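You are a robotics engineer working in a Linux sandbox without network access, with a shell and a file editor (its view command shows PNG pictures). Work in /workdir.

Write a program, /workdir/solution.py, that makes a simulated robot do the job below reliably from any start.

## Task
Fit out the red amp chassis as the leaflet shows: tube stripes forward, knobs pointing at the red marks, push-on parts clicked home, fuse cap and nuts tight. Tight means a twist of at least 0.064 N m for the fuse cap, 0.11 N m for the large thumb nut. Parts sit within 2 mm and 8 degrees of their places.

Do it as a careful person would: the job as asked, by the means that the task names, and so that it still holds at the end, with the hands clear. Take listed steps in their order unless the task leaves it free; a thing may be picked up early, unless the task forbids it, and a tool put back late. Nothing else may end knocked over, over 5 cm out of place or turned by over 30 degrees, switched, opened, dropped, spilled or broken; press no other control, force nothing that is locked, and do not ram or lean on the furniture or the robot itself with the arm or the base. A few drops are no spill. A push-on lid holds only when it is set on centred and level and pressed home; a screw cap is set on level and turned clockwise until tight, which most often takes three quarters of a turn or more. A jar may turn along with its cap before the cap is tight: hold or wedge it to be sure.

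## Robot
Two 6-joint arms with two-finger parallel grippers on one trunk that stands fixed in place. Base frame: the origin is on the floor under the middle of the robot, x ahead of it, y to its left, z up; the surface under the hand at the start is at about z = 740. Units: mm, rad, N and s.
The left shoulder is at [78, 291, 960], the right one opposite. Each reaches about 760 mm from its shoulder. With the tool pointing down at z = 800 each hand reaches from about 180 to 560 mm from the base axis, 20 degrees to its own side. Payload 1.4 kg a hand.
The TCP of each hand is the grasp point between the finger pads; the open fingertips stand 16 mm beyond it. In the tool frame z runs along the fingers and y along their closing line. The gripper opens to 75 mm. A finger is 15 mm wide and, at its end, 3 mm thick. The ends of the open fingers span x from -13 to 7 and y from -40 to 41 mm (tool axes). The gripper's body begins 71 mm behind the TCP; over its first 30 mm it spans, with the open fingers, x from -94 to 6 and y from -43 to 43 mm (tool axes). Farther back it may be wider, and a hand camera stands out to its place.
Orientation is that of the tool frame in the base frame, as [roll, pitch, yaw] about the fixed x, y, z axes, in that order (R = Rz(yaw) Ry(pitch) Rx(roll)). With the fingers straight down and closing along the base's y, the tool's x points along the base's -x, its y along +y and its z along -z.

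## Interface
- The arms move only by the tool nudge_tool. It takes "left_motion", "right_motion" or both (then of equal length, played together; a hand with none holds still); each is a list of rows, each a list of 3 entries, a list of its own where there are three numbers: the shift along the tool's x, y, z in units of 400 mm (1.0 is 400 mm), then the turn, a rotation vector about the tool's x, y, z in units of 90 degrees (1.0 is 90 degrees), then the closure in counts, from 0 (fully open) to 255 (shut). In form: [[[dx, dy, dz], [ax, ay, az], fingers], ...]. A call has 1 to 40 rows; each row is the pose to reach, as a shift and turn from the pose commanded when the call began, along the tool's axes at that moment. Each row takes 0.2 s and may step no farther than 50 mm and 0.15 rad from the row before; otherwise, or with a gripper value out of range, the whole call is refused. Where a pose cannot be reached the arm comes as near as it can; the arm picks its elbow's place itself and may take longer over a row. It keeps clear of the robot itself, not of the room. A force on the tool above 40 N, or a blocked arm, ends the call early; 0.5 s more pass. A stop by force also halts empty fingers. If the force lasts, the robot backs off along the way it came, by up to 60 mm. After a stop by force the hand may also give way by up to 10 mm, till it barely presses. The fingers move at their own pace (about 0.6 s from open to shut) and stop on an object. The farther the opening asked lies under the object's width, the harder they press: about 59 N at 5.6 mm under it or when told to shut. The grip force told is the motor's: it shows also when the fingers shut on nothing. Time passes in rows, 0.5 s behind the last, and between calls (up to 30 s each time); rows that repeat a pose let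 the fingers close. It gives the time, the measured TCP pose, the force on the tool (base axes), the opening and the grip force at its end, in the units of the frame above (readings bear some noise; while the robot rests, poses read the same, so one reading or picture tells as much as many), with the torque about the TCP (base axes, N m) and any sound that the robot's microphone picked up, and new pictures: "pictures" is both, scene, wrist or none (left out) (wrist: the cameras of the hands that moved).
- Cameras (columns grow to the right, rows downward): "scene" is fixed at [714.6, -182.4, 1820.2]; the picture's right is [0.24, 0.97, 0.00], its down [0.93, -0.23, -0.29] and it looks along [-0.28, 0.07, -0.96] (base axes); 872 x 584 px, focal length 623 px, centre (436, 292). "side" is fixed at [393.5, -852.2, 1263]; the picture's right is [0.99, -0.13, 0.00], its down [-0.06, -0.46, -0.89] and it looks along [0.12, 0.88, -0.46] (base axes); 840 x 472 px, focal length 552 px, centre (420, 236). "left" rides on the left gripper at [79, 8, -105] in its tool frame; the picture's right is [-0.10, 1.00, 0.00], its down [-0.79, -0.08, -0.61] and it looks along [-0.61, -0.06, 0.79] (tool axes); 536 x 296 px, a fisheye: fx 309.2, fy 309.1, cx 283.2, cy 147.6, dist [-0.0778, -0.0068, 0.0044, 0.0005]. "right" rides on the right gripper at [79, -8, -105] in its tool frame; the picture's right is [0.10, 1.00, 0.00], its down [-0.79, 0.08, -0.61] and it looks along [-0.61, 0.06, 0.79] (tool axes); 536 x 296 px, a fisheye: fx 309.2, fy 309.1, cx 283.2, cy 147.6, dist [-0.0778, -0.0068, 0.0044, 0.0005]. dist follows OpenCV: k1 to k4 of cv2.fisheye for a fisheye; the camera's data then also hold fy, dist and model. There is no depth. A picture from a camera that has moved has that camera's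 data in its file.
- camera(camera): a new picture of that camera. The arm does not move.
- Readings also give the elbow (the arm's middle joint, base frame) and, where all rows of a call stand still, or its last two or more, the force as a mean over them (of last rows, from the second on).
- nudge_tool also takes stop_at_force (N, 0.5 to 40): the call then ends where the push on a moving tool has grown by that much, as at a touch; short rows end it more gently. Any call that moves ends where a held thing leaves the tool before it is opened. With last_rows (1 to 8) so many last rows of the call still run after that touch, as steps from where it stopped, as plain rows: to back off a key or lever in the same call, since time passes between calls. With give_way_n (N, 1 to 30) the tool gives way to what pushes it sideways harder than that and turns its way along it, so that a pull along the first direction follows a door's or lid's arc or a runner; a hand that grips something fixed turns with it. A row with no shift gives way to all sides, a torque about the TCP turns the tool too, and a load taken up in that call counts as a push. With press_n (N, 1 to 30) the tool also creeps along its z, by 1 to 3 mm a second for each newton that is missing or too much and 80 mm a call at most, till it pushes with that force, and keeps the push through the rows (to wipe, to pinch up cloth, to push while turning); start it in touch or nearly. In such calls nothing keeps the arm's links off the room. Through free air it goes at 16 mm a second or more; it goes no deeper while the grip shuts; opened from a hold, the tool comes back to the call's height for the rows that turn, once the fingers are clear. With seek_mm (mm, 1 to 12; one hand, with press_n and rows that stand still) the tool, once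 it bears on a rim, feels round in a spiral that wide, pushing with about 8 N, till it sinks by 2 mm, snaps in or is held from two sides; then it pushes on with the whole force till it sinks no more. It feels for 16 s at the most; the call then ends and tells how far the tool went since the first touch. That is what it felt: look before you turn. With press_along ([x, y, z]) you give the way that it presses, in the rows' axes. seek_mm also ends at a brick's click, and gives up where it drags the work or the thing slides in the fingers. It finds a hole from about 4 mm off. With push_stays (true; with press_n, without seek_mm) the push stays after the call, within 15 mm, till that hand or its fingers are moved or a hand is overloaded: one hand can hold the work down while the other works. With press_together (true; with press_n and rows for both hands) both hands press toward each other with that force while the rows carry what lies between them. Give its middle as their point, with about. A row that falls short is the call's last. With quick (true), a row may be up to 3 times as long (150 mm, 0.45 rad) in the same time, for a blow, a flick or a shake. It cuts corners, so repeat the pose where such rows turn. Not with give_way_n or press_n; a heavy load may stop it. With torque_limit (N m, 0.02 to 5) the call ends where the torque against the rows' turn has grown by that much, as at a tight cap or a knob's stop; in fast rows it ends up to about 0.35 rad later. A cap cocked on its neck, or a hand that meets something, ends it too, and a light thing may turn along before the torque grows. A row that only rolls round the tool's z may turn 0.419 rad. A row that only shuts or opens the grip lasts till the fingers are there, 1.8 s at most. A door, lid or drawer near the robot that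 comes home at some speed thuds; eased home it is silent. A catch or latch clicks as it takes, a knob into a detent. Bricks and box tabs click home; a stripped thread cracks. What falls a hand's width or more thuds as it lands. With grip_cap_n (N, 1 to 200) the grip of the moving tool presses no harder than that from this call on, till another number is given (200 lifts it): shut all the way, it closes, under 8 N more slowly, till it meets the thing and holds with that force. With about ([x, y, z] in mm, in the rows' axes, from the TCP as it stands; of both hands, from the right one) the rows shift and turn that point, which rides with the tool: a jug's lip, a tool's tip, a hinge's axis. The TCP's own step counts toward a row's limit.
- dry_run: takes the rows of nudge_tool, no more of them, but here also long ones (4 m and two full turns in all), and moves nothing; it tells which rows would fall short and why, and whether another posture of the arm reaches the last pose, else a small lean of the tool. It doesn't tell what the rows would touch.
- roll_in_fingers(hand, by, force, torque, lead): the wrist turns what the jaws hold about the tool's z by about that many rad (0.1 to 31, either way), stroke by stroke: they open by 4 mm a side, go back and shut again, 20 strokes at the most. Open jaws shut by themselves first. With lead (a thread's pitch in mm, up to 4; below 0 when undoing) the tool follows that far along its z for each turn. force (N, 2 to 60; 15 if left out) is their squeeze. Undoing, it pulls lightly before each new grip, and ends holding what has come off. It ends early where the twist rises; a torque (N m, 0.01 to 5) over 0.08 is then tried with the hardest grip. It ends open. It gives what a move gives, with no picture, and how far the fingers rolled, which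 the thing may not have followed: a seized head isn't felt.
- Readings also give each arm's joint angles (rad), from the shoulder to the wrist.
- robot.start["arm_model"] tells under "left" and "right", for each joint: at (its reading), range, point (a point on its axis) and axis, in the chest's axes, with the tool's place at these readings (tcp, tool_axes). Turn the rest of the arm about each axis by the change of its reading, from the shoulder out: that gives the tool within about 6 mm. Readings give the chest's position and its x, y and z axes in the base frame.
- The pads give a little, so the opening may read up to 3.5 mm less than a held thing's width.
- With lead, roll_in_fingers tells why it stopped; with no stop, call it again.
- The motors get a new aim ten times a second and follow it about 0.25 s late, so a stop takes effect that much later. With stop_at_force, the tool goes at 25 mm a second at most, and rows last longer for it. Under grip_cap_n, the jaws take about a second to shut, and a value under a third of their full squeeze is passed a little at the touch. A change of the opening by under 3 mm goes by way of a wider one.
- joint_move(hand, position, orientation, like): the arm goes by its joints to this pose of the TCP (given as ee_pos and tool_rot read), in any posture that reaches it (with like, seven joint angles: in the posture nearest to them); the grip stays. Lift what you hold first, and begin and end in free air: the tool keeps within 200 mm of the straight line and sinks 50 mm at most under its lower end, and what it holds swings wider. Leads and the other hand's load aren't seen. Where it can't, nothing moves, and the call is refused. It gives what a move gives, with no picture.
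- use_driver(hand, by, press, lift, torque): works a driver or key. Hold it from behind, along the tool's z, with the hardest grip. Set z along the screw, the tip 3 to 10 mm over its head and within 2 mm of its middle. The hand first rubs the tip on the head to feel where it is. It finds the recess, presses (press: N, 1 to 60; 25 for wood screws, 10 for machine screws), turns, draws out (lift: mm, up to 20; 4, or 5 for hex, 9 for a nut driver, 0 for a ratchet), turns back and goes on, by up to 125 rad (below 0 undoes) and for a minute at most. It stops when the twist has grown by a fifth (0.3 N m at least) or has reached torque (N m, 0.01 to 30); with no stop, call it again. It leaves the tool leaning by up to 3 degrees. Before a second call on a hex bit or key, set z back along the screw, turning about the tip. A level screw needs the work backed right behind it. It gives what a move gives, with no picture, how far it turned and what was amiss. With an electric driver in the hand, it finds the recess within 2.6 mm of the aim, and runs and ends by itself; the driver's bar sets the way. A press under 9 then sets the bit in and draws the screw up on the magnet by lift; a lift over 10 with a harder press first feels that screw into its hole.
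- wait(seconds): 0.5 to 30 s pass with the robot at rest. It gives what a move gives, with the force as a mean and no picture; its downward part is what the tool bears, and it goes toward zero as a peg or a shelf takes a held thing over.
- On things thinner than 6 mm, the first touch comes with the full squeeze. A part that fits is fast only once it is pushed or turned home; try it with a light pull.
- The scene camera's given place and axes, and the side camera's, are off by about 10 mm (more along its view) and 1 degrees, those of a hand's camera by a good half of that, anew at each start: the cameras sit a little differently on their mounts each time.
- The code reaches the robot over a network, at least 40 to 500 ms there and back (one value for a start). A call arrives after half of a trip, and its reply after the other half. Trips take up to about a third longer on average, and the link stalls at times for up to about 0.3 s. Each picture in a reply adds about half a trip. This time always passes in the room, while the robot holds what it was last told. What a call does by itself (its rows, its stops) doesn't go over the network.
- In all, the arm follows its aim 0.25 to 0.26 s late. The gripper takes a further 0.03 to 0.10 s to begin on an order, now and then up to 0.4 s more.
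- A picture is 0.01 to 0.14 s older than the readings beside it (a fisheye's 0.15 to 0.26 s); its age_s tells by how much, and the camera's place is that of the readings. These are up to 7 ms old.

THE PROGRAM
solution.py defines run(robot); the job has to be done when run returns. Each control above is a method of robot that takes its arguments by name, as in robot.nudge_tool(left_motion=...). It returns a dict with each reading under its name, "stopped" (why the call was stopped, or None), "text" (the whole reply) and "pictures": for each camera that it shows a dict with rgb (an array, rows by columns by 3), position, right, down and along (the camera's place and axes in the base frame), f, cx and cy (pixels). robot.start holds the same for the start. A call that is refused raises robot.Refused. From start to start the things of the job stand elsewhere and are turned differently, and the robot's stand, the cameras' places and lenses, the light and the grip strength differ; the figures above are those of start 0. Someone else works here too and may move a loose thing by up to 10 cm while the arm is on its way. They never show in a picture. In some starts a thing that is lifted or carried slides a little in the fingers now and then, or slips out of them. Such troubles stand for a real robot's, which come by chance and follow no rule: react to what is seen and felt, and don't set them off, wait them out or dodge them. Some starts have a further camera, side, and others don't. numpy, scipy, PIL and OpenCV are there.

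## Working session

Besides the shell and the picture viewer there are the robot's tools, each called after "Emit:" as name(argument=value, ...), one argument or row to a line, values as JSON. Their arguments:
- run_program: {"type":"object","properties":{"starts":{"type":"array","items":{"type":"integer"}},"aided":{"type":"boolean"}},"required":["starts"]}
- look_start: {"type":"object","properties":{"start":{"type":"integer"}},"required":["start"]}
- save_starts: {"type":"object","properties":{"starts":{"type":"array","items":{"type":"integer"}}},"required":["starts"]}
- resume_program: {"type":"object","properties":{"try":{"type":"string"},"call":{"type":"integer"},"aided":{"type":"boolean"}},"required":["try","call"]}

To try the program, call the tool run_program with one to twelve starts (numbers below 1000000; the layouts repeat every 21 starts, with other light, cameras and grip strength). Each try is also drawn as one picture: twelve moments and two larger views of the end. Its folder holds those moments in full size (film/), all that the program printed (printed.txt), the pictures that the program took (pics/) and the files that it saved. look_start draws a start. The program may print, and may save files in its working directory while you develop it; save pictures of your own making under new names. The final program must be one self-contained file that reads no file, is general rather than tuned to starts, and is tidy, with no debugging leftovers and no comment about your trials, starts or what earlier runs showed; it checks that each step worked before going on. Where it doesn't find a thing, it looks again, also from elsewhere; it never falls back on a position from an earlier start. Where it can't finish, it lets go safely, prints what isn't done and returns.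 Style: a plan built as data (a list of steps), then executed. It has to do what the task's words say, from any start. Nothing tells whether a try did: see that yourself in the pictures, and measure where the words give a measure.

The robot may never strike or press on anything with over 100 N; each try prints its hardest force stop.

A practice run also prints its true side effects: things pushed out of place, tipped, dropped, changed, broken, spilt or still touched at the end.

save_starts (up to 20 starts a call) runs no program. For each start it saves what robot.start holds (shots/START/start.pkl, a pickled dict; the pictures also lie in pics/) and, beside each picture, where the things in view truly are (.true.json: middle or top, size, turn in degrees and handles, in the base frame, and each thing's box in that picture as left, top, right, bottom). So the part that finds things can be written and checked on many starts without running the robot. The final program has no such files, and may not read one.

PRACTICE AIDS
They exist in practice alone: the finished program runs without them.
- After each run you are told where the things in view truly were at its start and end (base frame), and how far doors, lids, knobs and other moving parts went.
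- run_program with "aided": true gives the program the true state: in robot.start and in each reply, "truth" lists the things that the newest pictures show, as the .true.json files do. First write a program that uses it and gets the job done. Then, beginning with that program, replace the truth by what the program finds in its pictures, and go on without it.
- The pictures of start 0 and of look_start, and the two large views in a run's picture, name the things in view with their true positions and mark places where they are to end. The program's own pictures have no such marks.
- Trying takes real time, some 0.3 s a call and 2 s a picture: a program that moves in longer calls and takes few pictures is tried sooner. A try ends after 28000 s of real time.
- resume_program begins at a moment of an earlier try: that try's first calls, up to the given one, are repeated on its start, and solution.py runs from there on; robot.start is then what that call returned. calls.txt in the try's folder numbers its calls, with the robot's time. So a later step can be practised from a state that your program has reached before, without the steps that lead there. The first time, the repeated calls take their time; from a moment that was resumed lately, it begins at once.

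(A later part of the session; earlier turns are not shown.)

```bash
cd /workdir && cat src/p9_fitting.py
```

```text
# ---------------------------------------------------------------- handling and fitting

STILL = spread(1e-3, 1e-2)
SNUG, ASKEW = spread((.7, 1.5, .7), (1.3, .5, 1.3)), spread((8, 5, 8), (2.5, 1, 2.5))
SLIPPED = spread((1, 12, 1), (5, .5, 7))


def spiral(radius):
    """Sideways moves that wind outwards and end in the middle."""
    part = np.r_[np.linspace(0, 1, 30), .5, 0]
    return turn(Z, part * 7.5 * np.pi) @ shift(radius * part) @ turn(Z, -part * 7.5 * np.pi)


class Fitter(Lookout):
    """Takes the parts and fits them."""

    def seat(self, step):
        return self.world.chassis.pose @ shift(*step.place)

    def goal(self, step, part):
        """The part's seat or, while its marks are unknown, a stand on which they should face the robot."""
        if part.known:
            return Goal(self.seat(step), step.hover, bool(step.twist))
        arm = min(self.arms, key=lambda arm: length(arm.root()[:3, 3] - part.middle))
        spot = self.planner.free_spot([arm], part)
        return Goal(spot @ turn(Z, np.arctan2(*(spot - arm.root())[1::-1, 3])))

    def fit(self, step):
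        """Do one step of the plan, through as many grips and tries as it takes."""
        part, pictures, holder, tries = None, [], None, 0
        for _ in range(20):
            try:
                if not holder:
                    if not (part in self.world.parts and part.middle[Z] > DECK and self.on_seat(step, part, 15)):
                        part = self.find(step.kind, part, pictures)
                    pictures, move = [], self.planner.plan_pick(part, self.goal(step, part))
                    holder, tries = move.arm, 2 * (move.target is None)
                    self.pick(part, move, step.hover if part.middle[Z] > DECK else 30)
                move = self.planner.plan_carry(holder, self.goal(step, part), tries < 2)
                if move.final and part.known:
                    if self.hover(holder, move.target, step.hover):
                        tries += 1
                        self.insert(holder, step, move.target, 3.5 + 1.5 * tries)
                        step.fasten(self, holder, step, move.target)
                        return self.check(holder, step, part)
                elif self.hover(holder, move.target, 20):
                    pictures, holder = [self.set_down(holder, move.target)], None
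            except Trouble as trouble:
                print(f"{step.name}: {trouble}")
                holder = self.recover(holder, step)
        raise Lost(f"the {step.name} does not go on")

    def on_seat(self, step, part, reach):
        return length((part.pose - self.seat(step))[:3, 3]) < reach

    def recover(self, arm, step):
        """Get clear after some trouble. Gives the arm if it still holds its part."""
        if not (arm and arm.part):
            return None
        if self.holds(arm) and step.twist and length((arm.pose() @ arm.held - self.seat(step))[:3, 3]) < step.rims[0] - 2:
            self.release(arm)
        elif self.holds(arm):
            height = (arm.pose() @ arm.held - self.seat(step))[Z, 3]
            self.rise(arm, step.hover - height if height > -15 else 20)
            return arm
        else:
            arm.part.pose = arm.pose() @ arm.held
            self.world.parts.remove(arm.part)
            arm.part = None
        return None

    # -- taking and putting down

    @staticmethod
    def holds(arm):
        return arm.opening > min(.55 * arm.width, arm.width - 4.5)

    def pick(self, part, move, lift):
        arm, kind = move.arm, part.shape
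        self.go(arm, self.planner.standoff(arm, part.pose @ move.grasp, move.width + move.room), move.width + move.room + 1)
        picture, others = self.look(arm), [other for other in self.world.parts if other is not part]
        cov = resting_spread(part, 1.5, 1.2, .7)
        pose, score = best_near([Scan(picture, self.world, others, part.middle)], kind, part.pose, cov)
        if score < .15 * kind.least and not part.missed:
            part.missed.append(np.eye(4))
            raise Trouble("it is no longer where it was")
        part.pose = pose
        refine(part, [picture], self.world, cov)
        arm.slide(part.pose @ move.grasp)
        arm.settle(part.pose @ move.grasp, .8, gently=True)
        arm.shut(kind.squeeze)
        arm.width, arm.taken = move.width, part.pose
        if not self.holds(arm) or arm.opening > move.width + 3:
            part.missed.append(part.pose @ move.grasp)
            self.let_go(arm, move.width + move.room)
            raise Trouble("the fingers did not close on it as they should")
        arm.part, arm.held, arm.width = part, squared(kind, inverse(arm.pose()) @ part.pose), min(move.width, arm.opening + 2)
        part.doubt(2 if upright(part.pose) else 6)
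        self.rise(arm, lift)
        self.look_at_held(arm, SNUG if move.target is not None else ASKEW)

    def look_at_held(self, arm, cov=SNUG):
        """Measure how the part lies in the hand, where it may have slid."""
        if not self.holds(arm):
            raise Trouble("it has slipped out of the fingers")
        part, picture, kind = arm.part, self.look(arm), arm.part.shape
        tool = picture.pose @ inverse(arm.mount)
        scan = Scan(picture, self.world, [other for other in self.world.parts if other is not part], part.middle)
        covs = [recast(each, inverse(arm.held) @ shift(z=5)) + spread((0, 0, 6 * (kind is KNOB)), 0) for each in (cov, cov + SLIPPED)]
        (near, score), (far, more) = (best_near([scan], kind, part.pose, each) for each in covs)
        part.pose = far if more > 1.25 * score + .3 * kind.least else near
        picture.cov = STILL
        refine(part, [picture], self.world, covs[0])
        arm.held = inverse(tool) @ part.pose

    def hover(self, arm, target, height):
        """Bring the held part over a target and look at both. Tells whether it lies in the hand as was thought."""
        held = arm.held
        self.go(arm, shift(z=height) @ target @ inverse(held))
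        self.look_at_held(arm)
        change = untwist(inverse(held) @ arm.held)
        return length(change[:3]) < 10 * DEG and length(change[3:]) < 8

    def set_down(self, arm, target):
        """Stand or lay the held part on the bench. Gives a picture of it there."""
        part, hand = arm.part, target @ inverse(arm.held)
        arm.slide(shift(z=7) @ hand)
        arm.settle(shift(z=6) @ hand, 1)
        arm.slide(shift(z=-4) @ hand, speed=3)
        self.release(arm, TIGHT_ROOM + 1)
        part.pose, part.missed = put_down(part.shape, shift(*(part.pose - target)[:2, 3]) @ target), []
        part.doubt(2 if upright(target) else 10)
        return self.look(arm)

    def release(self, arm, room=FINGER_ROOM):
        arm.relax()
        arm.part.pose, arm.part = arm.pose() @ arm.held, None
        self.let_go(arm, arm.width + room)

    def let_go(self, arm, opening):
        arm.open_to(opening)
        arm.slide(self.planner.standoff(arm, arm.pose(), opening))

    # -- fitting

    def height(self, arm, step):
        """How far the held part's underside still is over its seat."""
        hull = step.kind.hull
        return carry(arm.pose() @ arm.held, hull[hull[:, Z] == 0])[:, Z].max() - step.place[Z]

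    def insert(self, arm, step, target, radius):
        """Lower the held part into its place, feeling round for the way in at each rim."""
        hand, arm.clicked = target @ inverse(arm.held), False
        for rim in step.rims:
            arm.slide(shift(z=rim + 5) @ hand)
            arm.settle(shift(z=rim + 3.5) @ hand)
            arm.slide(shift(z=rim - 5) @ hand, speed=3)
            for _ in range(3 if step.kind is GUARD else 1):
                arm.send(arm.solve(spiral(radius) @ shift(z=rim - 5) @ hand))
                arm.slide(shift(z=max(rim - 12, -2)) @ hand, speed=3)
                inside = self.play(arm) < 5 if step.twist else self.height(arm, step) < rim - min(rim / 2, 4)
                if inside:
                    break
            else:
                if step.kind.hole and rim == step.rims[0]:
                    arm.part.odds = arm.part.odds - (3, 0)
                raise Trouble("it does not find its way in")

    def play(self, arm):
        """How far the hand gets when it is pushed 5 mm each way."""
        middle, places = arm.pose_at(arm.aim), []
        for x, y in (5, 0), (-5, 0), (0, 5), (0, -5):
            arm.send(arm.solve(shift(np.array([.5, 1, 1]) * x, np.array([.5, 1, 1]) * y) @ middle))
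            places.append(arm.pose()[:2, 3])
        arm.send(arm.solve(middle) + SHAKE_DECAY[3:, None] * SHAKE)
        return max(length(places[0] - places[1]), length(places[2] - places[3]))

    def push_home(self, arm, point):
        """Press ever harder till something clicks."""
        for force in (4, 8, 14, 20):
            arm.press([arm.aim] * 2, point, force)
            if arm.clicked:
                break
        arm.send(arm.aim)
        return arm.clicked

    def click(self, arm, step, target):
        if not self.push_home(arm, target[:3, 3]):
            arm.part.doubt(25)
            raise Trouble("it does not click home")
        self.release(arm)

    def click_from_above(self, arm, step, target):
        """For a part that the fingers cannot take all the way: let go and press on its top."""
        self.release(arm)
        tips = hand_balls(0, 0)[:, :3]
        hand = framed(arm.pose()[:3, :3], (0, 0, 0))
        lowest = carry(hand, tips[tips[:, Z] > 15])
        tip = np.average(lowest, 0, np.exp(-lowest[:, Z]))
        hand = shift(*target[:3, 3] - tip + (0, 0, step.kind.height)) @ hand
        if not arm.clicked:
            arm.shut(20)
            arm.slide(shift(z=20) @ hand, shift(z=8) @ hand)
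            arm.settle(shift(z=7) @ hand)
            arm.slide(shift(z=-3) @ hand, speed=2)
            self.push_home(arm, target[:3, 3])
            arm.slide(shift(z=30) @ hand)
        if not arm.clicked:
            raise Trouble("it does not click home")

    def leave(self, arm, step, target):
        """For a part that only rests in its place."""
        arm.press([arm.aim] * 2, target[:3, 3], 3)
        if step.kind is GUARD:
            self.look_at_held(arm)
        if self.height(arm, step) > 4:
            raise Trouble("it does not go all the way down")
        self.release(arm)

    def screw(self, arm, step, target):
        """Turn the part clockwise, stroke by stroke, with so light a grip that the fingers slip once it is tight."""
        kind, grasp, height = step.kind, inverse(arm.held), self.height(arm, step)
        angles = np.arange(-40, 41) * 5 * DEG
        costs = self.planner.pose_costs(arm, target @ turn(Z, angles) @ grasp, arm.width, arm.part, 8)
        free = costs < costs[37:41].min() + 4
        first = angles[40 + np.cumprod(free[41:]).sum()]
        last = angles[40 - max(np.cumprod(free[39::-1]).sum(), 4)]
        first, angle = min(first, last + 170 * DEG), 0
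        last = max(last, first - 170 * DEG)
        squeeze, twists = step.twist / (.72 * kind.radius / 1000), []

        def sweep(start, end):
            return arm.solve(shift(z=height) @ target @ turn(Z, np.linspace(start, end, int(abs(end - start) / .125) + 2)) @ grasp)

        for _ in range(int(11 * 2 * np.pi / (first - last))):
            arm.shut(squeeze)
            rows = sweep(angle, last)
            arm.press([*rows, rows[-1], rows[-1]], target[:3, 3], 3)
            twists.append(arm.reading[arm.hand + "_wrist_torque"][Z])
            excess = np.array(twists[-2:]) - np.median(twists[:5])
            if len(twists) > 4 and excess.min() > 1.25 * step.twist:
                return self.release(arm)
            if len(twists) > 4 and excess.min() > .5 * step.twist:
                squeeze = min(squeeze * 1.2, 35)
            height, angle = max(height - .8 * (angle - last) / (2 * np.pi), 0), first
            arm.open_to(arm.width + 8)
            arm.send(np.vstack([sweep(last, first), sweep(first, first)[0] + SHAKE_DECAY[3:, None] * SHAKE]))
        arm.shut(squeeze)
        raise Trouble("it does not get tight")

    def check(self, arm, step, part):
        """Look whether the part sits in its place and faces the right way."""
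        kind, seat, world = step.kind, self.seat(step), self.world
        if kind.keyed:
            part.pose, part.odds, pictures = seat, np.zeros(len(part.odds)), [self.look(arm)]
            part.odds[np.r_[-4:5] % len(part.odds)] = 1.5
            cov = recast(spread((.4, .2, .4), (1, 1, 2.5)) + spread((2.5, 0, 0) if kind is GUARD else (0, 0, 8 * (kind is KNOB)), 0),
                         shift(*kind.middle))
            for count in (2, 3, 4):
                pictures.append(self.look_closely(arm, part, pictures))
                others = [other for other in world.parts if other is not part]
                scans = [Scan(picture, world, others, part.middle) for picture in pictures]
                part.pose, score = best_near(scans, kind, part.pose, cov)
                refine(part, pictures[-1 - (count == 2):], world, cov)
                if part.within(5) > .8:
                    break
            off = inverse(seat) @ part.pose
            turned = abs(wrapped(heading(off) * 2) / 2 if kind is GUARD else heading(off))
            if not part.known or turned > 5.5 * DEG or carry(off, kind.hull[kind.hull[:, Z] == 0])[:, Z].max() > 4.5:
                raise Trouble("it does not sit as the leaflet shows")
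        part.pose, part.fitted = seat, True

    def finish(self):
        """Put down whatever is held and take the hands away."""
        for arm in self.arms:
            if arm.part and self.holds(arm):
                target = self.planner.plan_carry(arm, Goal(self.planner.free_spot([arm], arm.part)), False).target
                self.go(arm, shift(z=20) @ target @ inverse(arm.held))
                self.set_down(arm, target)
        self.park()


# ---------------------------------------------------------------- the plan

@dataclass
class Step:
    name: str
    kind: Kind
    place: tuple          # of the part's origin on the chassis
    hover: float          # from how far over that place it is lowered
    rims: tuple           # at which heights it has to find its way in
    fasten: object
    twist: float = 0      # in N m, at which it is tight


PLAN = [
    Step("first preamp tube", PREAMP, (TUBE_ROW, NOVALS[1], 810.3), 23, (9,), Fitter.click),
    Step("second preamp tube", PREAMP, (TUBE_ROW, NOVALS[0], 810.3), 23, (9,), Fitter.click),
    Step("first shield", SHIELD, (TUBE_ROW, NOVALS[1], DECK), 74, (55, 11.7), Fitter.click),
    Step("second shield", SHIELD, (TUBE_ROW, NOVALS[0], DECK), 74, (55, 11.7), Fitter.click),
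    Step("rectifier", RECTIFIER, (TUBE_ROW, OCTALS[2], 806.5), 29, (15.5,), Fitter.click),
    Step("first power tube", POWER, (TUBE_ROW, OCTALS[0], 806.5), 29, (15.5,), Fitter.click),
    Step("second power tube", POWER, (TUBE_ROW, OCTALS[1], 806.5), 29, (15.5,), Fitter.click),
    Step("first knob", KNOB, (PANEL_ROW, SHAFTS[2], 807), 26, (13,), Fitter.click),
    Step("second knob", KNOB, (PANEL_ROW, SHAFTS[1], 807), 26, (13,), Fitter.click),
    Step("third knob", KNOB, (PANEL_ROW, SHAFTS[0], 807), 26, (13,), Fitter.click),
    Step("fuse", FUSE, (PANEL_ROW, FUSE_HOLDER, 805), 32, (19,), Fitter.leave),
    Step("pilot jewel", JEWEL, (PANEL_ROW, LAMP, 807.5), 20, (7,), Fitter.click_from_above),
    Step("fuse cap", CAP, (PANEL_ROW, FUSE_HOLDER, 818), 31, (6,), Fitter.screw, .064),
    Step("guard", GUARD, (TUBE_ROW, np.mean(POSTS), 914.5), 25, (9.5,), Fitter.leave),
    Step("first thumb nut", NUT, (TUBE_ROW, POSTS[0], 925.5), 21, (7.5,), Fitter.screw, .11),
    Step("second thumb nut", NUT, (TUBE_ROW, POSTS[1], 925.5), 21, (7.5,), Fitter.screw, .11),
]


def run(robot):
    fitter, left = Fitter(robot, [step.kind for step in PLAN]), list(PLAN)
    try:
        fitter.begin()
        while left:
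            fitter.fit(left[0])
            print("fitted:", left.pop(0).name)
    except (Lost, Trouble, robot.Refused) as reason:
        print(f"Stopped: {reason}. Not done: {', '.join(step.name for step in left)}.")
    try:
        fitter.finish()
    except (Trouble, robot.Refused) as reason:
        print(f"Could not clear the hands: {reason}.")
```

```bash
cd /workdir && cat src/p5_arm.py src/p4_world.py
```

```text
# ---------------------------------------------------------------- the arms

SHAKE = np.array([1, 1, -1.3, 1.5, 2, 3]) * DEG
SHAKE_DECAY = np.array([.6, -.5, .4, -.3, .23, -.16, .1, -.06, 0])
JOINT_PLAY = np.array([.15, .06, .08, .15, .2, .3]) * DEG
ARM_ERRORS = np.r_[np.array([1.5, .8, .8, 2.5, 2.5, 3]) * DEG, 30, 30, 2.5]
STAND_LEAN = turn(Y, -.84 * DEG)
OPEN = 75


def finger_edges(opening):
    samples = []
    for side in (1, -1):
        corners = np.array([(6, 23.2, -49.4), (6, 7.3, -11), (6, 2.55, 16), (6, 0, 16), (-6.9, 0, 16), (-38, 0, -28)])
        corners = (corners + (0, opening / 2 + .33, 0)) * (1, side, 1)
        for first, inward, step in ((0, (0, -side, 0), 4), (1, (0, -side, 0), 3.4), (2, (0, 0, -1), .9),
                                    (3, (0, side, 0), 4), (4, (1, 0, 0), 4)):
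            samples.append(straight(corners[first], corners[first + 1], inward, "finger", "behind", step))
    return np.vstack(samples)


class Arm:
    """One arm. Its joint angles are the true ones: the readings plus offsets that the pictures show."""

    def __init__(self, robot, hand, world):
        self.robot, self.hand, self.world, self.side = robot, hand, world, SIDE[hand]
        self.reading = robot.start
        self.command = self.read_pose()
        self.closure = round(255 * (1 - min(self.opening, OPEN) / OPEN))
        self.errors, self.errors_cov = np.zeros(15), np.diag(np.r_[ARM_ERRORS, np.zeros(6)] ** 2)
        self.finger_mount, self.mount_cov, self.mount_found = CAMERA[hand], spread(.4, 5), False
        self.sightings = []
        self.local = np.eye(4)
        self.bias = np.zeros(6)
        self.aim = self.joints()
        self.part = self.held = self.width = self.taken = None
        self.clicked = False

    # -- where it is

    def read_pose(self):
        axes = Rotation.from_euler("xyz", self.reading[self.hand + "_tool_rot"]).as_matrix()
        return framed(axes, self.reading[self.hand + "_ee_pos"] - SHOULDER[self.hand])

    @property
    def opening(self):
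        return self.reading[self.hand + "_opening"]

    @property
    def mount(self):
        return self.finger_mount @ twist(self.errors[9:])

    def root(self, errors=None):
        return self.world.base @ shift(*SHOULDER[self.hand] + (self.errors if errors is None else errors)[6:9]) @ STAND_LEAN

    def offsets(self, q):
        return self.errors[:6] + sag(q)

    def joints(self, read_pose=None):
        read = backward(self.read_pose() if read_pose is None else read_pose)
        return read + self.offsets(read)

    def pose_at(self, q):
        return self.local @ self.root() @ forward(q)

    def pose(self):
        return self.pose_at(self.joints())

    def solve(self, poses):
        return backward(inverse(self.local @ self.root()) @ poses)

    def leeway(self, q):
        return np.minimum(leeway(q), leeway(q - self.errors[:6]))

    # -- its camera

    def picture(self):
        """A new picture, with the camera where the joints put it and the fingers masked."""
        now = self.read_pose()
        for _ in range(3):
            picture = Picture(self.robot.camera(camera=self.hand)["pictures"][self.hand])
            before, now = now, shift(*-SHOULDER[self.hand]) @ picture.told @ inverse(CAMERA[self.hand])
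            if length((now - before)[:3, 3]) < 1.2:
                break
        picture.joints = backward(now) + sag(backward(now))
        pose = self.camera_at(picture.joints, self.errors)
        slopes = np.transpose([untwist(inverse(pose) @ self.camera_at(picture.joints, self.errors + step))
                               for step in np.eye(15) * 1e-5]) * 1e5
        picture.play = slopes[:, :6] * JOINT_PLAY ** 2 @ slopes[:, :6].T + spread(.06, .4)
        picture.assume(pose, picture.play + 2 * slopes @ self.errors_cov @ slopes.T)
        self.cover_fingers(picture)
        return picture

    def camera_at(self, q, errors):
        return self.root(errors) @ forward(q + errors[:6]) @ self.finger_mount @ twist(errors[9:])

    def cover_fingers(self, picture):
        half = self.opening / 2
        pieces = [[(x, y, -71) for x in (-94, 8) for y in np.linspace(-45, 45, 7)] + [(8, y, -101) for y in (-45, 0, 45)]]
        for side in (1, -1):
            for corners in (PAD[[0, 1, 2, 6]], PAD[2:]):
                rim = np.linspace(corners, np.roll(corners, -1, 0), 6).reshape(-1, 2)
                pieces.append([(x, side * (half + y), z) for x, z in rim for y in (0, finger_thickness(z))])
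        for piece in pieces:
            pixels = picture.project(carry(inverse(self.mount), piece))
            cv2.fillConvexPoly(picture.covered, cv2.convexHull(np.round(pixels).astype(np.int32)), 1)
        picture.covered = cv2.dilate(picture.covered, np.ones((7, 7), np.uint8))

    def find_mount(self):
        """Find how the camera sits on the hand from the outline of the open fingers."""
        picture = Picture(self.robot.camera(camera=self.hand)["pictures"][self.hand])
        fingers = Body(Fixture(finger_edges(self.opening), []), np.eye(4), spread(1e-3, 1e-2))
        picture.assume(CAMERA[self.hand], spread(.4, 6))
        steps = np.arange(-15, 15.1, 1.5)
        mounts = CAMERA[self.hand] @ shift(*grid(steps, steps, np.arange(-21, 22, 3)).T)
        picture.pose = mounts[picture.agreement(fingers.shape.samples, inverse(mounts)).argmax()]
        [(count, good)] = adjust(picture, [fingers])
        self.mount_found = good > .3 * count
        if self.mount_found:
            self.finger_mount, self.mount_cov = picture.pose, picture.cov + spread(.05, .3)
        return self.mount_found

    def learn(self, picture):
        """Refit the arm's errors with one more picture whose camera pose has been measured."""
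        pose, information = picture.evidence()
        weight = np.linalg.inv(np.linalg.cholesky(np.linalg.inv(information) + picture.play))
        self.sightings.append((picture.joints, pose, weight))
        joints, poses, weights = (np.array(column) for column in zip(*self.sightings))
        mount_weight = np.linalg.inv(np.linalg.cholesky(self.mount_cov))

        def misses(errors):
            seen = weights @ untwist(inverse(self.camera_at(joints, errors)) @ poses)[..., None]
            return np.r_[seen.ravel(), errors[:9] / ARM_ERRORS, mount_weight @ errors[9:]]

        fit = least_squares(misses, self.errors, loss="soft_l1", f_scale=2, x_scale="jac")
        self.aim = self.aim + (fit.x - self.errors)[:6]
        self.errors, self.errors_cov = fit.x, np.linalg.inv(fit.jac.T @ fit.jac)

    def anchor(self, picture):
        """Until the next long move, take the hand to be where this picture shows it."""
        self.local = picture.pose @ inverse(self.camera_at(picture.joints, self.errors))

    # -- moving it

    def take(self, reply):
        self.reading = reply
        self.clicked |= bool(re.search(r"heard:.*(snap|click)", reply["text"]))
        if reply["stopped"]:
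            self.command, self.bias = self.read_pose(), np.zeros(6)
            self.aim = self.joints()
            raise Trouble(reply["stopped"])

    def send(self, rows, push=0, **options):
        """Go through rows of joint angles, 0.2 s each; push is added to them to press with."""
        rows = np.reshape(rows, (-1, 6))
        poses = [self.command]
        for pose in forward(rows + push + self.bias - self.offsets(rows)):
            step = untwist(inverse(poses[-1]) @ pose)
            count = int(max(length(step[:3]) / .14, length(step[3:]) / 48)) + 1
            poses += list(poses[-1] @ twist(np.linspace(0, step, count + 1)[1:-1])) + [pose]
        for first in range(1, len(poses), 40):
            batch = np.array(poses[first:first + 40])
            motion = [[(step[3:] / 400).tolist(), (step[:3] / (90 * DEG)).tolist(), self.closure]
                      for step in untwist(inverse(self.command) @ batch)]
            self.command, self.aim = batch[-1], rows[-1]
            self.take(self.robot.nudge_tool(**{self.hand + "_motion": motion}, pictures="none", **options))

    def synchronise(self):
        """Make the commanded pose a known one."""
        position, angles = self.reading[self.hand + "_ee_pos"], self.reading[self.hand + "_tool_rot"]
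        self.command = self.read_pose()
        try:
            self.take(self.robot.joint_move(hand=self.hand, position=list(position), orientation=list(angles)))
        except self.robot.Refused:
            self.send(self.aim + SHAKE_DECAY[:, None] * SHAKE)
            self.command = self.read_pose()
        self.aim = self.joints(self.command)

    def follow(self, path, speed=40):
        """Go along a dense path of joint angles, at up to speed mm a row, starting and stopping gently."""
        poses = forward(path)
        steps = untwist(inverse(poses[:-1]) @ poses[1:])
        way = np.r_[0, np.cumsum(np.maximum(length(steps[:, 3:]), 330 * length(steps[:, :3])) + 1e-6)]
        marks = np.linspace(0, way[-1], 200)
        pace = np.minimum(speed, 3 + np.sqrt(14 * np.minimum(marks, way[-1] - marks)))
        clock = np.r_[0, np.cumsum(np.diff(marks) / pace[1:])]
        stops = np.interp(np.linspace(0, clock[-1], int(clock[-1]) + 2)[1:], clock, marks)
        self.send(np.transpose([np.interp(stops, way, angles) for angles in path.T]))

    def line(self, start, end):
        """The joint angles along a straight line of the tool."""
        step = untwist(inverse(start) @ end)
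        count = int(max(length(step[3:]) / 5, length(step[:3]) / .03)) + 2
        return self.solve(start @ twist(np.linspace(0, step, count)))

    def slide(self, *poses, speed=12):
        """Move the tool in straight lines through poses."""
        poses = [self.pose_at(self.aim), *poses]
        self.follow(np.vstack([self.line(*pair) for pair in zip(poses, poses[1:])]), speed)

    def settle(self, pose, tolerance=.6, gently=False):
        """Come to rest on a pose, shaking the friction out of the joints."""
        q = self.solve(pose)
        for _ in range(3):
            self.send(q + SHAKE_DECAY[3 * gently:, None] * SHAKE)
            miss = untwist(inverse(self.pose()) @ pose)
            if length(miss[3:]) < tolerance and length(miss[:3]) < .5 * DEG:
                break
            self.bias += np.clip(.85 * (q - self.joints()), -DEG, DEG)

    def press(self, rows, point, force):
        """Go through rows of joint angles while pressing down at a point."""
        root, rows = inverse(self.local @ self.root()), np.array(rows)
        self.send(rows, joint_torques(rows, carry(root, [point])[0], root[:3, :3] @ (0, 0, -force)) / STIFFNESS)

    def relax(self):
        """Stop pushing on whatever the hand touches."""
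        self.send(self.joints())

    def open_to(self, opening):
        self.closure = int(np.clip(255 * (1 - opening / OPEN), 0, 255))
        self.send(self.aim, grip_cap_n=200)

    def shut(self, squeeze):
        self.closure = 255
        self.send([self.aim] * 3, grip_cap_n=squeeze)
# ---------------------------------------------------------------- the world and its free room

PAD = np.array([(6, 16), (-7, 16), (-38, -28), (-75, -47), (-94, -53), (-94, -71), (6, -71)], np.float32)
CAMERA = {hand: framed([[-.0975 * side, -.787, -.6092], [.9952, -.0771 * side, -.0597 * side], [0, -.6121, .7908]],
                       (79.2, 7.74 * side, -105.2)) for hand, side in SIDE.items()}


def finger_thickness(z):
    return np.interp(z, (-49.4, -11, 16), (23.5, 7.7, 2.9))


def hand_balls(inner, outer):
    """Balls (x, y, z, radius) round a hand whose fingers move between two openings; the radii hold a margin."""
    rim = []
    for start, end in zip(PAD, np.roll(PAD, -1, 0)):
        step = 6 if min(start[1], end[1]) > -30 else 13
        rim += list(np.linspace(start, end, int(length(end - start) / step) + 1, endpoint=False))
    rim += [(6, 10), (6, 4), (6, -8), (-5, 0), (-15, -15), (-10, -32), (-25, -45), (-50, -55)]
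    balls = [(x, side * y, z, .6 + (16 - z) / 30) for x, z in rim for side in (1, -1)
             for y in (inner / 2, outer / 2 + finger_thickness(z))]
    balls += [(x, y, -86, 20) for x in np.linspace(-80, -8, 4) for y in np.linspace(-30, 30, 3)]
    balls += [(x, 0, -114, 12) for x in (10, 30, 50)]
    return np.array(balls + [(83, 0, -108, 25), (-44, 0, -120, 36), (-44, 0, -175, 60)])


def part_balls(kind, held):
    """Balls that fill a part held at a pose in the tool's frame."""
    balls = []
    for x, y, z, half_x, half_y, radius, half_z in kind.solids:
        size = min(half_x + radius, half_y + radius, max(half_z, 4))
        spans = [max(half - size, 0) for half in (half_x + radius, half_y + radius, half_z)]
        steps = [np.linspace(-span, span, int(np.ceil(span / max(size, 6))) + 1) for span in spans]
        balls += [(*centre, size) for centre in carry(held, grid(*steps) + (x, y, z))]
    return np.array(balls)


class Solids:
    """The solids of some bodies, to measure distances to."""

    def __init__(self, bodies):
        tables = [np.reshape(body.shape.solids, (-1, 7)) for body in bodies]
        self.frames = np.concatenate([shift(*-table[:, :3].T) @ inverse(body.pose)
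                                      for body, table in zip(bodies, tables)]).astype(np.float32)
        self.sizes = np.concatenate(tables)[:, 3:].astype(np.float32)

    def gaps(self, points, which):
        """The distances of points (n x 3, or such a set for each) from some of the solids."""
        frames, (half_x, half_y, radius, half_z) = self.frames[which], self.sizes[which].T[..., None]
        x, y, z = np.moveaxis(np.abs(frames[:, :3, :3] @ np.swapaxes(np.float32(points), -1, -2) + frames[:, :3, 3:]), 1, 0)
        x, y, z = x - half_x, y - half_y, z - half_z
        flat = np.sqrt(np.maximum(x, 0) ** 2 + np.maximum(y, 0) ** 2) + np.minimum(np.maximum(x, y), 0) - radius
        return np.sqrt(np.maximum(flat, 0) ** 2 + np.maximum(z, 0) ** 2) + np.minimum(np.maximum(flat, z), 0)

    def distance(self, points):
        return self.gaps(points, slice(None)).min(0)

    def block(self, points, eye):
        """Which points have a solid between them and the eye."""
        starts = carry(self.frames, points + 3 * unit(eye - points))
        ways = carry(self.frames, [eye]) - starts + 1e-6
        halves = np.c_[self.sizes[:, :2] + self.sizes[:, 2:3], self.sizes[:, 3]][:, None] - .7
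        enter = np.maximum(((-starts - np.sign(ways) * halves) / ways).max(-1), 0)
        leave = np.minimum(((-starts + np.sign(ways) * halves) / ways).min(-1), 1)
        solid, point = np.nonzero(enter < leave)
        start, way = starts[solid, point, :2], ways[solid, point, :2]
        nearest = np.clip(-(start * way).sum(-1) / (way * way).sum(-1), enter[solid, point], leave[solid, point])
        radius = self.sizes[solid, 2]
        blocked = np.zeros(len(points), bool)
        blocked[point[(radius == 0) | (length(start + nearest[:, None] * way) < radius - .7)]] = True
        return blocked

    def clearance(self, poses, balls, enough=25):
        """For each pose, the least gap between the balls and the solids, up to enough."""
        least = np.full(len(poses), enough, np.float32)
        cells = np.unique(np.floor(balls[:, :3] / 45), axis=0, return_inverse=True)[1].ravel()
        groups = sorted((np.float32(balls[cells == cell]) for cell in range(cells.max() + 1)), key=len)
        for batch in np.array_split(np.arange(len(poses)), len(poses) // 600 + 1):
            for group in groups:
                batch = batch[least[batch] > -10]
                if not len(batch):
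                    break
                middle, frames = group[:, :3].mean(0), np.float32(poses[batch])
                extent = (length(group[:, :3] - middle) + group[:, 3]).max()
                centres = carry(frames, [middle])[:, 0]
                hub = centres.mean(0)
                about_here = np.flatnonzero(self.gaps([hub], slice(None))[:, 0] < length(centres - hub).max() + extent + enough)
                solid, pose = np.nonzero(self.gaps(centres, about_here) < extent + least[batch])
                gaps = self.gaps(np.float32(carry(frames, group[:, :3]))[pose], about_here[solid]) - group[:, 3]
                np.minimum.at(least, batch[pose], gaps.min(1))
        return least


@dataclass(eq=False)
class Part(Body):
    score: float = 0
    fitted: bool = False
    missed: list = field(default_factory=list)      # the poses of the tool at which a grasp failed
    odds: np.ndarray = None                         # for each variant of its pose, as logarithms; the first is the best

    def __post_init__(self):
        self.odds = np.zeros(len(self.shape.variants))
        self.odds[0] = 3 * (self.shape.hole and self.pose[Z, Z] > .99)

    @property
    def chances(self):
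        chances = np.exp(self.odds - self.odds.max())
        return chances / chances.sum()

    def within(self, degrees):
        """The chance that its stripe or its closed end is this near to where it is thought to be."""
        return self.chances[self.shape.variants[:, X, X] > np.cos(degrees * DEG)].sum()

    @property
    def known(self):
        return self.within(22) > .85

    def weigh(self, evidence):
        """Add to the odds and take on the best variant."""
        self.odds = self.odds + evidence
        best = sum(gaussian_filter(self.chances, width, mode="wrap") for width in (.8, 12)).argmax()
        self.pose, self.odds = self.pose @ self.shape.variants[best], np.roll(self.odds, -best)

    def doubt(self, degrees):
        """Allow for its having rolled a little."""
        chances = gaussian_filter(self.chances, degrees / 3, mode="wrap") if self.shape.stripe else self.chances
        self.odds = np.log(chances + .01 / len(chances))

    def succeed(self, former):
        """Take over what was known of the same part, unless it has moved."""
        poses = self.pose @ self.shape.variants
        nearest = poses[(poses[:, :3, :3] * former.pose[:3, :3]).sum((1, 2)).argmax()]
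        if length(self.middle - former.middle) < 12 and nearest[:3, Z] @ former.pose[:3, Z] > .9:
            self.pose, self.odds, self.missed = nearest, former.odds, former.missed

    @property
    def middle(self):
        return carry(self.pose, [self.shape.middle])[0]

    def shunned(self, grasps):
        """An extra cost for grasps like those that failed."""
        poses = self.pose @ grasps
        return sum(8 * np.exp(-length((poses - pose)[..., :3, :] @ (30, 30, 30, 1)) / 15) for pose in self.missed)


class World:
    """What is known of the bench."""

    def __init__(self):
        self.base = np.eye(4)
        self.board = Body(board_shape(), np.eye(4), spread(1e-3, 1e-2))
        self.chassis = Body(chassis_shape(), np.eye(4), spread((1e-3, 1e-3, 5), (30, 30, 1e-2)))
        trunk = [box(-80, 166, -432, 432, 800, 863)] + [post(*place[:2], 62, 860, 1200) for place in SHOULDER.values()]
        self.trunk = Body(Fixture(np.zeros((0, 13)), trunk), np.eye(4), np.eye(6))
        floor = [box(-210, 110, -360, 360, TABLE - 20, BOARD), box(-258, 500, -800, 800, TABLE - 40, TABLE)]
        self.floor = Body(Fixture(np.zeros((0, 13)), floor), np.eye(4), np.eye(6))
        self.easel = Body(easel_shape(), shift(150), spread((1e-3, 1e-3, 2), (8, 8, 1e-2)))
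        self.others = [Body(self.easel.shape, shift(150, y), None) for y in (-130, 130)]
        self.parts = []

    def solids(self, but=()):
        bodies = [self.floor, self.board, self.chassis, self.trunk, *self.others, *self.parts]
        return Solids([body for body in bodies if body not in but])

    def hidden(self, points, eye, body):
        """Which points of a body have something else between them and the eye."""
        unseen = [self.trunk, *self.others] + [body] * isinstance(body, Part)
        return self.solids(but=unseen).block(points, eye)


def on_board(points):
    return (np.abs(points[..., X] + 50) < 160) & (np.abs(points[..., Y]) < 360)


def floor_under(points):
    return np.where(on_board(points), BOARD, TABLE)


def upright(pose):
    return pose[..., Z, Z] > np.cos(4 * DEG)


def put_down(kind, poses):
    """The poses, raised or lowered till the part touches the board, the table or its holder."""
    hull, (places, reach, height) = carry(poses, kind.hull), kind.holders
    in_holder = upright(poses) & (length(poses[..., None, :2, 3] - places).min(-1) < reach)
    return shift(z=(floor_under(hull) - hull[..., Z]).max(-1) + height * in_holder) @ poses
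```

```bash
cd /workdir && cat src/p6_planning.py
```

```text
# ---------------------------------------------------------------- grasps, regrasps and paths

SPINS = np.arange(24) * 15 * DEG
ROLLED = (np.arange(24)[:, None] + np.arange(24)) % 24
NEVER = 1e3
REGRASP_COST, TOO_HARD = 6, 50
FINGER_ROOM, TIGHT_ROOM = 11, 6


def on_pad(points):
    """How far inside a finger's face points of the tool's frame lie."""
    return np.array([cv2.pointPolygonTest(PAD, (float(x), float(z)), True) for x, _, z in points])


def squared(kind, held):
    """How a part lies in the hand once the pads have turned its axis into their plane and pushed it to the middle."""
    axis = held[:3, Z]
    pivot = held[:3, 3] + axis * np.clip(((0, 0, 8) - held[:3, 3]) @ axis, 0, kind.height)
    if abs(axis[Y]) > .75:
        return shift(y=-carry(held, [kind.middle])[0, Y]) @ held
    swing = np.cross(axis, unit(axis * (1, 0, 1)))
    return shift(y=-pivot[Y]) @ about(shift(*pivot), twist(np.r_[unit(swing) * np.arcsin(length(swing)), 0, 0, 0])) @ held


class Grasps:
    """The ways to hold a kind of part: poses[spin, hold] is the tool in the part's frame."""

    def __init__(self, kind):
        holds, costs, widths, pitches = [], [], [], []
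        for band, width, spins in kind.grips:
            levels = np.arange(0, kind.height + .1, 1.)
            in_band = (levels >= band[0]) & (levels <= band[1])
            wider = (np.interp(levels, kind.levels, kind.radii) > width / 2 + .4) & ~in_band
            heights = {max(band[1] - 12, np.mean(band)), min(band[0] + 12, np.mean(band))}
            steepest = 180 if 180 in kind.tilts else 130
            for pitch, height, depth, aside in grid(np.arange(-steepest, steepest + 1, 10) * DEG, sorted(heights), kind.depths, kind.asides):
                corner = 4 * np.sin(2 * pitch) * (depth > 9 and kind.height < 22)
                hold = pointing((aside, 0, height), 0, pitch) @ shift(1.5 + max(8 - depth, 0) / 4 - corner, 0, -depth)
                axis = carry(inverse(hold), np.outer(levels, (0, 0, 1)) + (aside, 0, 0))
                inside = on_pad(axis)
                touch = (inside[in_band] > 1.5).sum()
                wanted = min(band[1] - band[0], 22)
                if touch < min(6, wanted) or (inside[wider] > -2.5).any() or axis[:, Z].min() < kind.radius - 64:
                    continue
                cost = 2 * max(1 - touch / wanted, 0) + (max(depth - 4, 0) / 8) ** 2 + abs(aside) / 50
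                holds.append(hold), widths.append(width), pitches.append(pitch)
                costs.append([cost if spins is None or round(spin / DEG) in spins else NEVER for spin in SPINS])
        self.poses = turn(Z, SPINS)[:, None] @ np.array(holds)
        self.cost, self.widths, self.pitches = np.transpose(costs), np.array(widths), np.array(pitches)


@dataclass(eq=False)
class Goal:
    """Where a part is to go, from how high it must be lowered, and whether it is to be screwed on there."""
    pose: np.ndarray
    lift: float = 25
    screwed: bool = False

    def rate(self, costs, poses):
        """From the costs of the hand's poses at each spin, those of arriving with them."""
        pitch = np.arccos(np.clip(-poses[..., Z, Z], -1, 1)) / DEG
        strokes = np.cumprod([np.roll(costs, k, 0) < costs.min(0) + 4 for k in range(1, 13)], 0).sum(0)
        turning = np.where(strokes > 2, 30 / np.maximum(strokes, 1), NEVER) * self.screwed
        return costs + turning + 1.5 * (pitch / 45) ** 2 + (np.maximum(pitch - 42, 0) / 6) ** 2


@dataclass(eq=False)
class Move:
    """A grasp and where it takes the part: to its goal, or to a rest at which to take a new grip."""
    cost: float
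    arm: Arm
    grasp: np.ndarray
    width: float
    target: np.ndarray
    final: bool
    room: float = FINGER_ROOM


class Planner:
    def __init__(self, world, arms):
        self.world, self.arms = world, arms
        self.grasps = {}

    def grasps_of(self, kind):
        if kind not in self.grasps:
            self.grasps[kind] = Grasps(kind)
        return self.grasps[kind]

    def pose_costs(self, arm, poses, width, part, lift=25, room=FINGER_ROOM):
        """How awkward each tool pose is, for the joints and for the room round the hand. Lying parts may be nudged."""
        world, balls = self.world, hand_balls(width, width + room)
        slack = np.minimum(arm.leeway(arm.solve(poses)), arm.leeway(arm.solve(shift(z=lift) @ poses)))
        costs = np.where((slack > .015) & (poses[:, Z, Z] < -.25), 3 * np.maximum(1 - slack / .2, 0) ** 2, NEVER)
        lying = [other for other in world.parts if other is not part and not upright(other.pose)]
        for solids, wanted, hardness in [(Solids([world.floor]), 2.5, 12), (world.solids([world.floor, part, *lying]), 7, 12)] + \
                [(Solids([other]), 4, 1.5) for other in lying]:
            left = np.flatnonzero(costs < NEVER)
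            gap = solids.clearance(poses[left], balls, wanted)
            costs[left] += np.where(gap > -7, 5 * (1 - np.maximum(gap, 0) / wanted) ** 2 - hardness * np.minimum(gap, 0), NEVER)
        return costs

    def rest_costs(self, arm, part, rest, lift=25, spins=slice(None)):
        """The cost of every grasp of a part at a pose."""
        grasps = self.grasps_of(part.shape)
        costs = np.full(grasps.cost.shape, NEVER)
        for width in set(grasps.widths):
            chosen = np.zeros(costs.shape, bool)
            chosen[spins] = grasps.widths == width
            costs[chosen] = self.pose_costs(arm, rest @ grasps.poses[chosen], width, part, lift)
        return costs

    def free_spot(self, arms, part):
        """An open, level place within easy reach of these arms."""
        if part.shape is GUARD:
            return put_down(GUARD, shift(*GUARD.holders[0][0]))
        places = grid(np.arange(-190, 120, 15), np.arange(-600, 600, 15), [BOARD + 6])
        edge = np.abs((np.abs(places[:, :2] - (-50, 0)) - (160, 360)).max(1))
        solids = self.world.solids([self.world.floor, part])
        room = np.minimum(solids.distance(places), solids.distance(places + (0, 0, 60)))
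        strain = np.max([np.abs(length(places[:, :2] - arm.root()[:2, 3]) - 350) for arm in arms], 0)
        need = part.shape.height / 2 + 20
        merit = np.minimum(room, 90) - strain / 5 - 3 * np.maximum(need - edge, 0) - 15 * ~on_board(places)
        place = places[merit.argmax()]
        return shift(*place[:2], floor_under(place))

    def rests(self, arms, part):
        """The poses in which a part may be put down, each with its extra cost."""
        kind, spot = part.shape, self.free_spot(arms, part)
        tilts = kind.tilts if 180 in kind.tilts else kind.tilts[:2]
        return [(put_down(kind, spot @ turn(Z, angle) @ turn(Y, tilt * DEG) @ shift(*-kind.middle)), min(tilt, 2))
                for tilt in tilts for angle in (SPINS[::2] if tilt % 180 else [0])]

    def choices(self, arms, part, goal, regrasps):
        """Where the part may be taken next: the poses, what the rest of the way costs, and per arm the cost of each grasp there."""
        grasps, turns = self.grasps_of(part.shape), ROLLED[:1] if part.shape.keyed else ROLLED
        tables = np.array([goal.rate(self.rest_costs(arm, part, goal.pose, goal.lift), grasps.poses)[turns] for arm in arms])
        targets, onward = goal.pose @ turn(Z, SPINS[:len(turns)]), np.zeros(len(turns))
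        if regrasps:
            rests = self.rests(arms, part)
            targets = np.concatenate([targets] + [put_down(part.shape, rest @ turn(Z, SPINS)) for rest, _ in rests])
            tables = np.concatenate([tables] + [[self.rest_costs(arm, part, rest, spins=slice(None, None, 1 if abs(rest[Z, Z]) > .99 else 12))[ROLLED]
                                                 for arm in arms] for rest, _ in rests], 1)
            extras = np.repeat([REGRASP_COST + extra for _, extra in rests], len(SPINS))
            onward = np.r_[onward, np.full(len(extras), NEVER)]
            for _ in range(regrasps):
                holding = (tables + onward[:, None, None]).min(1, keepdims=True) + grasps.cost
                onward[len(turns):] = extras + (tables[:, len(turns):] + holding).min((0, 2, 3))
        return targets, onward, tables, len(turns)

    def effort(self, part):
        """How hard it is to take a part and to stand it up."""
        costs = min((self.rest_costs(arm, part, part.pose) + self.grasps_of(part.shape).cost).min() for arm in self.arms)
        return min(costs, 20) + 3 * (not upright(part.pose)) + 10 * part.shape.least / part.score

    def plan_pick(self, part, goal):
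        """The grasp that begins the cheapest way to the goal."""
        grasps, moves = self.grasps_of(part.shape), []
        here = {arm: self.rest_costs(arm, part, part.pose) + grasps.cost + part.shunned(grasps.poses) for arm in self.arms}
        able = [arm for arm in self.arms if here[arm].min() < TOO_HARD]
        for arms, regrasps in [([arm], regrasps) for regrasps in (0, 3) for arm in able] + [(self.arms, 3)] * bool(able):
            if regrasps and min(move.cost for move in moves) < min(here[arm].min() for arm in arms) + REGRASP_COST * len(arms) ** 2 + 4:
                continue
            targets, onward, tables, finals = self.choices(arms, part, goal, regrasps)
            costs = tables + onward[:, None, None] + np.array([here[arm] for arm in arms])[:, None]
            arm, way, spin, hold = np.unravel_index(costs.argmin(), costs.shape)
            moves.append(Move(costs.min(), arms[arm], grasps.poses[spin, hold], grasps.widths[hold], targets[way], way < finals))
        best = min(moves, key=lambda move: move.cost, default=None)
        easiest = min(costs.min() for costs in here.values())
        if easiest > REGRASP_COST and part.shape is not GUARD:
            fetch = self.plan_fetch(min(self.arms, key=lambda arm: length(arm.root()[:3, 3] - part.middle)), part)
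            fetch.cost += REGRASP_COST
            best = fetch if fetch.cost < min(easiest, TOO_HARD) else best
        if not best or best.cost >= NEVER:
            raise Blocked(f"no way to take the {part.shape.name}")
        return best

    def rough_grasps(self, arm, part, settings):
        """The grasps, widths and costs for rows of yaw, pitch, roll (in degrees), height on the part and depth."""
        kind, (yaw, pitch, roll, height, depth) = part.shape, settings.T
        axes = inverse(part.pose) @ pointing(part.pose[:3, 3], yaw * DEG, pitch * DEG) @ turn(X, roll * DEG)
        grasps, skew = shift(z=height) @ axes @ shift(z=-depth), np.abs(np.arcsin(np.clip(axes[:, Z, Y], -1, 1)))
        costs, widths = np.full(len(grasps), NEVER), np.zeros(len(grasps))
        usable = ((skew < 32 * DEG) | (kind.height < 30)) & (arm.leeway(arm.solve(part.pose @ grasps)) > .015)
        x, y, z = np.moveaxis(np.float32(carry(inverse(grasps[usable]), kind.hull)), -1, 0)
        between = np.abs(y) * ((x < 7) & (z < 17) & (x > -8 + .7 * (z - 16)))
        widths[usable] = 2 * np.ceil(between.max(1))
        bulge = widths[usable] - 2 * (between * ((np.abs(x + 1) < 8) & (np.abs(z - depth[usable, None]) < 8))).max(1)
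        costs[usable] = np.minimum(bulge, 8) + NEVER * (z.min(1) < -60)
        costs += 6 * np.sin(2 * skew) ** 2 + ((depth - 5) / 3.5) ** 2 + np.abs(height - kind.height / 2) / 15 + part.shunned(grasps)
        for width in set(widths[costs < NEVER]):
            chosen = (widths == width) & (costs < NEVER)
            costs[chosen] += self.pose_costs(arm, part.pose @ grasps[chosen], width, part, 15, TIGHT_ROOM)
        return grasps, widths, costs

    def plan_fetch(self, arm, part):
        """A rough grasp, perhaps askew and with little room, to get a part out of a corner."""
        kind, rng = part.shape, np.random.default_rng(0)
        bands = np.array([band for band, _, _ in kind.grips])
        low, high = (19, kind.height - 12) if kind.height > 50 else (bands.min() + 2, bands.max() - 2)
        limits = np.array([(-360, -55, -60, low, 5), (360, 60, 60, high, 13)])
        settings = rng.uniform(*limits, (12000, 5))
        for scatter in (1, .7, .4, 0):
            grasps, widths, costs = self.rough_grasps(arm, part, settings)
            order = np.argsort(costs)[:25]
            nearby = settings[order] + scatter * rng.normal(size=(40, 25, 5)) * (9, 5, 5, kind.height / 15, 1.5)
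            settings = np.vstack([settings[order], np.clip(nearby.reshape(-1, 5), *limits)])
        return Move(costs.min(), arm, grasps[order[0]], widths[order[0]], None, False, TIGHT_ROOM)

    def plan_carry(self, arm, goal, straight=True):
        """Where best to take the held part; unless straight, not yet to its goal."""
        part, grasp, rng = arm.part, inverse(arm.held), np.random.default_rng(0)
        swings = turn(Z, rng.uniform(-np.pi, np.pi, 900) * (part.shape is not GUARD))
        if part.shape.extent < 35:
            swings = swings @ twist(rng.normal(size=(900, 6)) * (.6, .6, 0, 0, 0, 0))
        attitude = framed(arm.taken[:3, :3], (0, 0, 0)) @ shift(*-part.shape.middle)
        targets = put_down(part.shape, self.free_spot([arm], part) @ swings @ attitude)
        costs = self.pose_costs(arm, targets @ grasp, arm.width, part, room=TIGHT_ROOM) + TOO_HARD - 15 * targets[:, Z, Z]
        best = Move(costs.min(), arm, grasp, arm.width, targets[costs.argmin()], False)
        for arms, regrasps in ([arm], 0), ([arm], 3), (self.arms, 3):
            if best.cost > REGRASP_COST * len(arms) ** 2 + 3:
                targets, onward, _, finals = self.choices(arms, part, goal, regrasps)
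                poses = targets @ grasp
                costs = goal.rate(self.pose_costs(arm, poses[:finals], arm.width, part, goal.lift), poses[:finals]) + NEVER * (not straight)
                costs = np.r_[costs, self.pose_costs(arm, poses[finals:], arm.width, part, room=TIGHT_ROOM) + onward[finals:]]
                if costs.min() < best.cost:
                    best = Move(costs.min(), arm, grasp, arm.width, targets[costs.argmin()], costs.argmin() < finals)
        if best.cost >= NEVER:
            raise Blocked(f"nowhere to put the {part.shape.name}")
        return best

    def balls(self, arm):
        balls = hand_balls(arm.opening, arm.opening)
        return np.vstack([balls, part_balls(arm.part.shape, arm.held)]) if arm.part else balls

    def margin(self, arm, path, wanted):
        """By how much a path keeps the wanted clearance; near its ends it may have less."""
        poses = arm.pose_at(path)
        gaps = self.world.solids([arm.part]).clearance(poses, self.balls(arm), wanted + 1)
        way = np.r_[0, np.cumsum(length(np.diff(poses[:, :3, 3], axis=0)))]
        needed = np.minimum(wanted, np.minimum(gaps[0] + way / 8, gaps[-1] + (way[-1] - way) / 8) - 1)
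        return (gaps - needed).min()

    def route(self, arm, goal):
        """A clear path of joint angles from where the arm is."""
        def raised(q, height):
            pose = arm.pose_at(q)
            lifts = shift(z=np.linspace(0, max(height - pose[Z, 3], 0), 4)[1:])
            lowest = np.minimum(np.maximum(LOWEST + .08, [-9, -9, STRAIGHT_ELBOW + .3, -9, -9, -9]), q)
            return list(np.clip(arm.solve(lifts @ pose), lowest, np.maximum(HIGHEST - .08, q)))

        def dense(corners):
            return np.vstack([np.linspace(a, b, int(np.abs((b - a) * (45, 45, 35, 25, 20, 12)).sum()) + 2)
                              for a, b in zip(corners, corners[1:])])

        options = [[arm.aim, goal]]
        options += [[arm.aim, *raised(arm.aim, height), *raised(goal, height)[::-1], goal]
                    for height in (830, 880, 930, 980, 1030, 1080)]
        options += [[arm.aim, *raised(arm.aim, height), np.array([arm.aim[0], .1, 1.5, 1.2, 0, arm.aim[5]]),
                     np.array([goal[0], .1, 1.5, 1.2, 0, goal[5]]), *raised(goal, height)[::-1], goal] for height in (0, 900, 1000)]
        best = -np.inf, None
        for corners in options:
            path = dense(corners)
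            best = max(best, (self.margin(arm, path, 20), path), key=lambda entry: entry[0])
            if best[0] >= 0:
                break
        if best[0] < -12:
            raise Blocked("no clear way for the arm")
        return best[1]

    def standoff(self, arm, pose, opening, distance=40, but=()):
        """The best pose from which to come to a grasp in a straight line, or to which to leave it."""
        ways = unit(np.array([(0, 0, up) - (1 - up) * pose[:3, Z] for up in (.5, 1, 0)] + [-pose[:3, Z] * (1, 1, .3)]))
        solids, balls = self.world.solids(but), hand_balls(opening, opening)

        def merit(way):
            poses = shift(*(np.linspace(.25, 1, 5)[:, None] * way * distance).T) @ pose
            gaps = solids.clearance(poses, balls, 6)
            return gaps.min() + gaps.mean() / 4 + 100 * min(arm.leeway(arm.solve(poses)).min() - .03, 0)

        return shift(*max(ways, key=merit) * distance) @ pose
```

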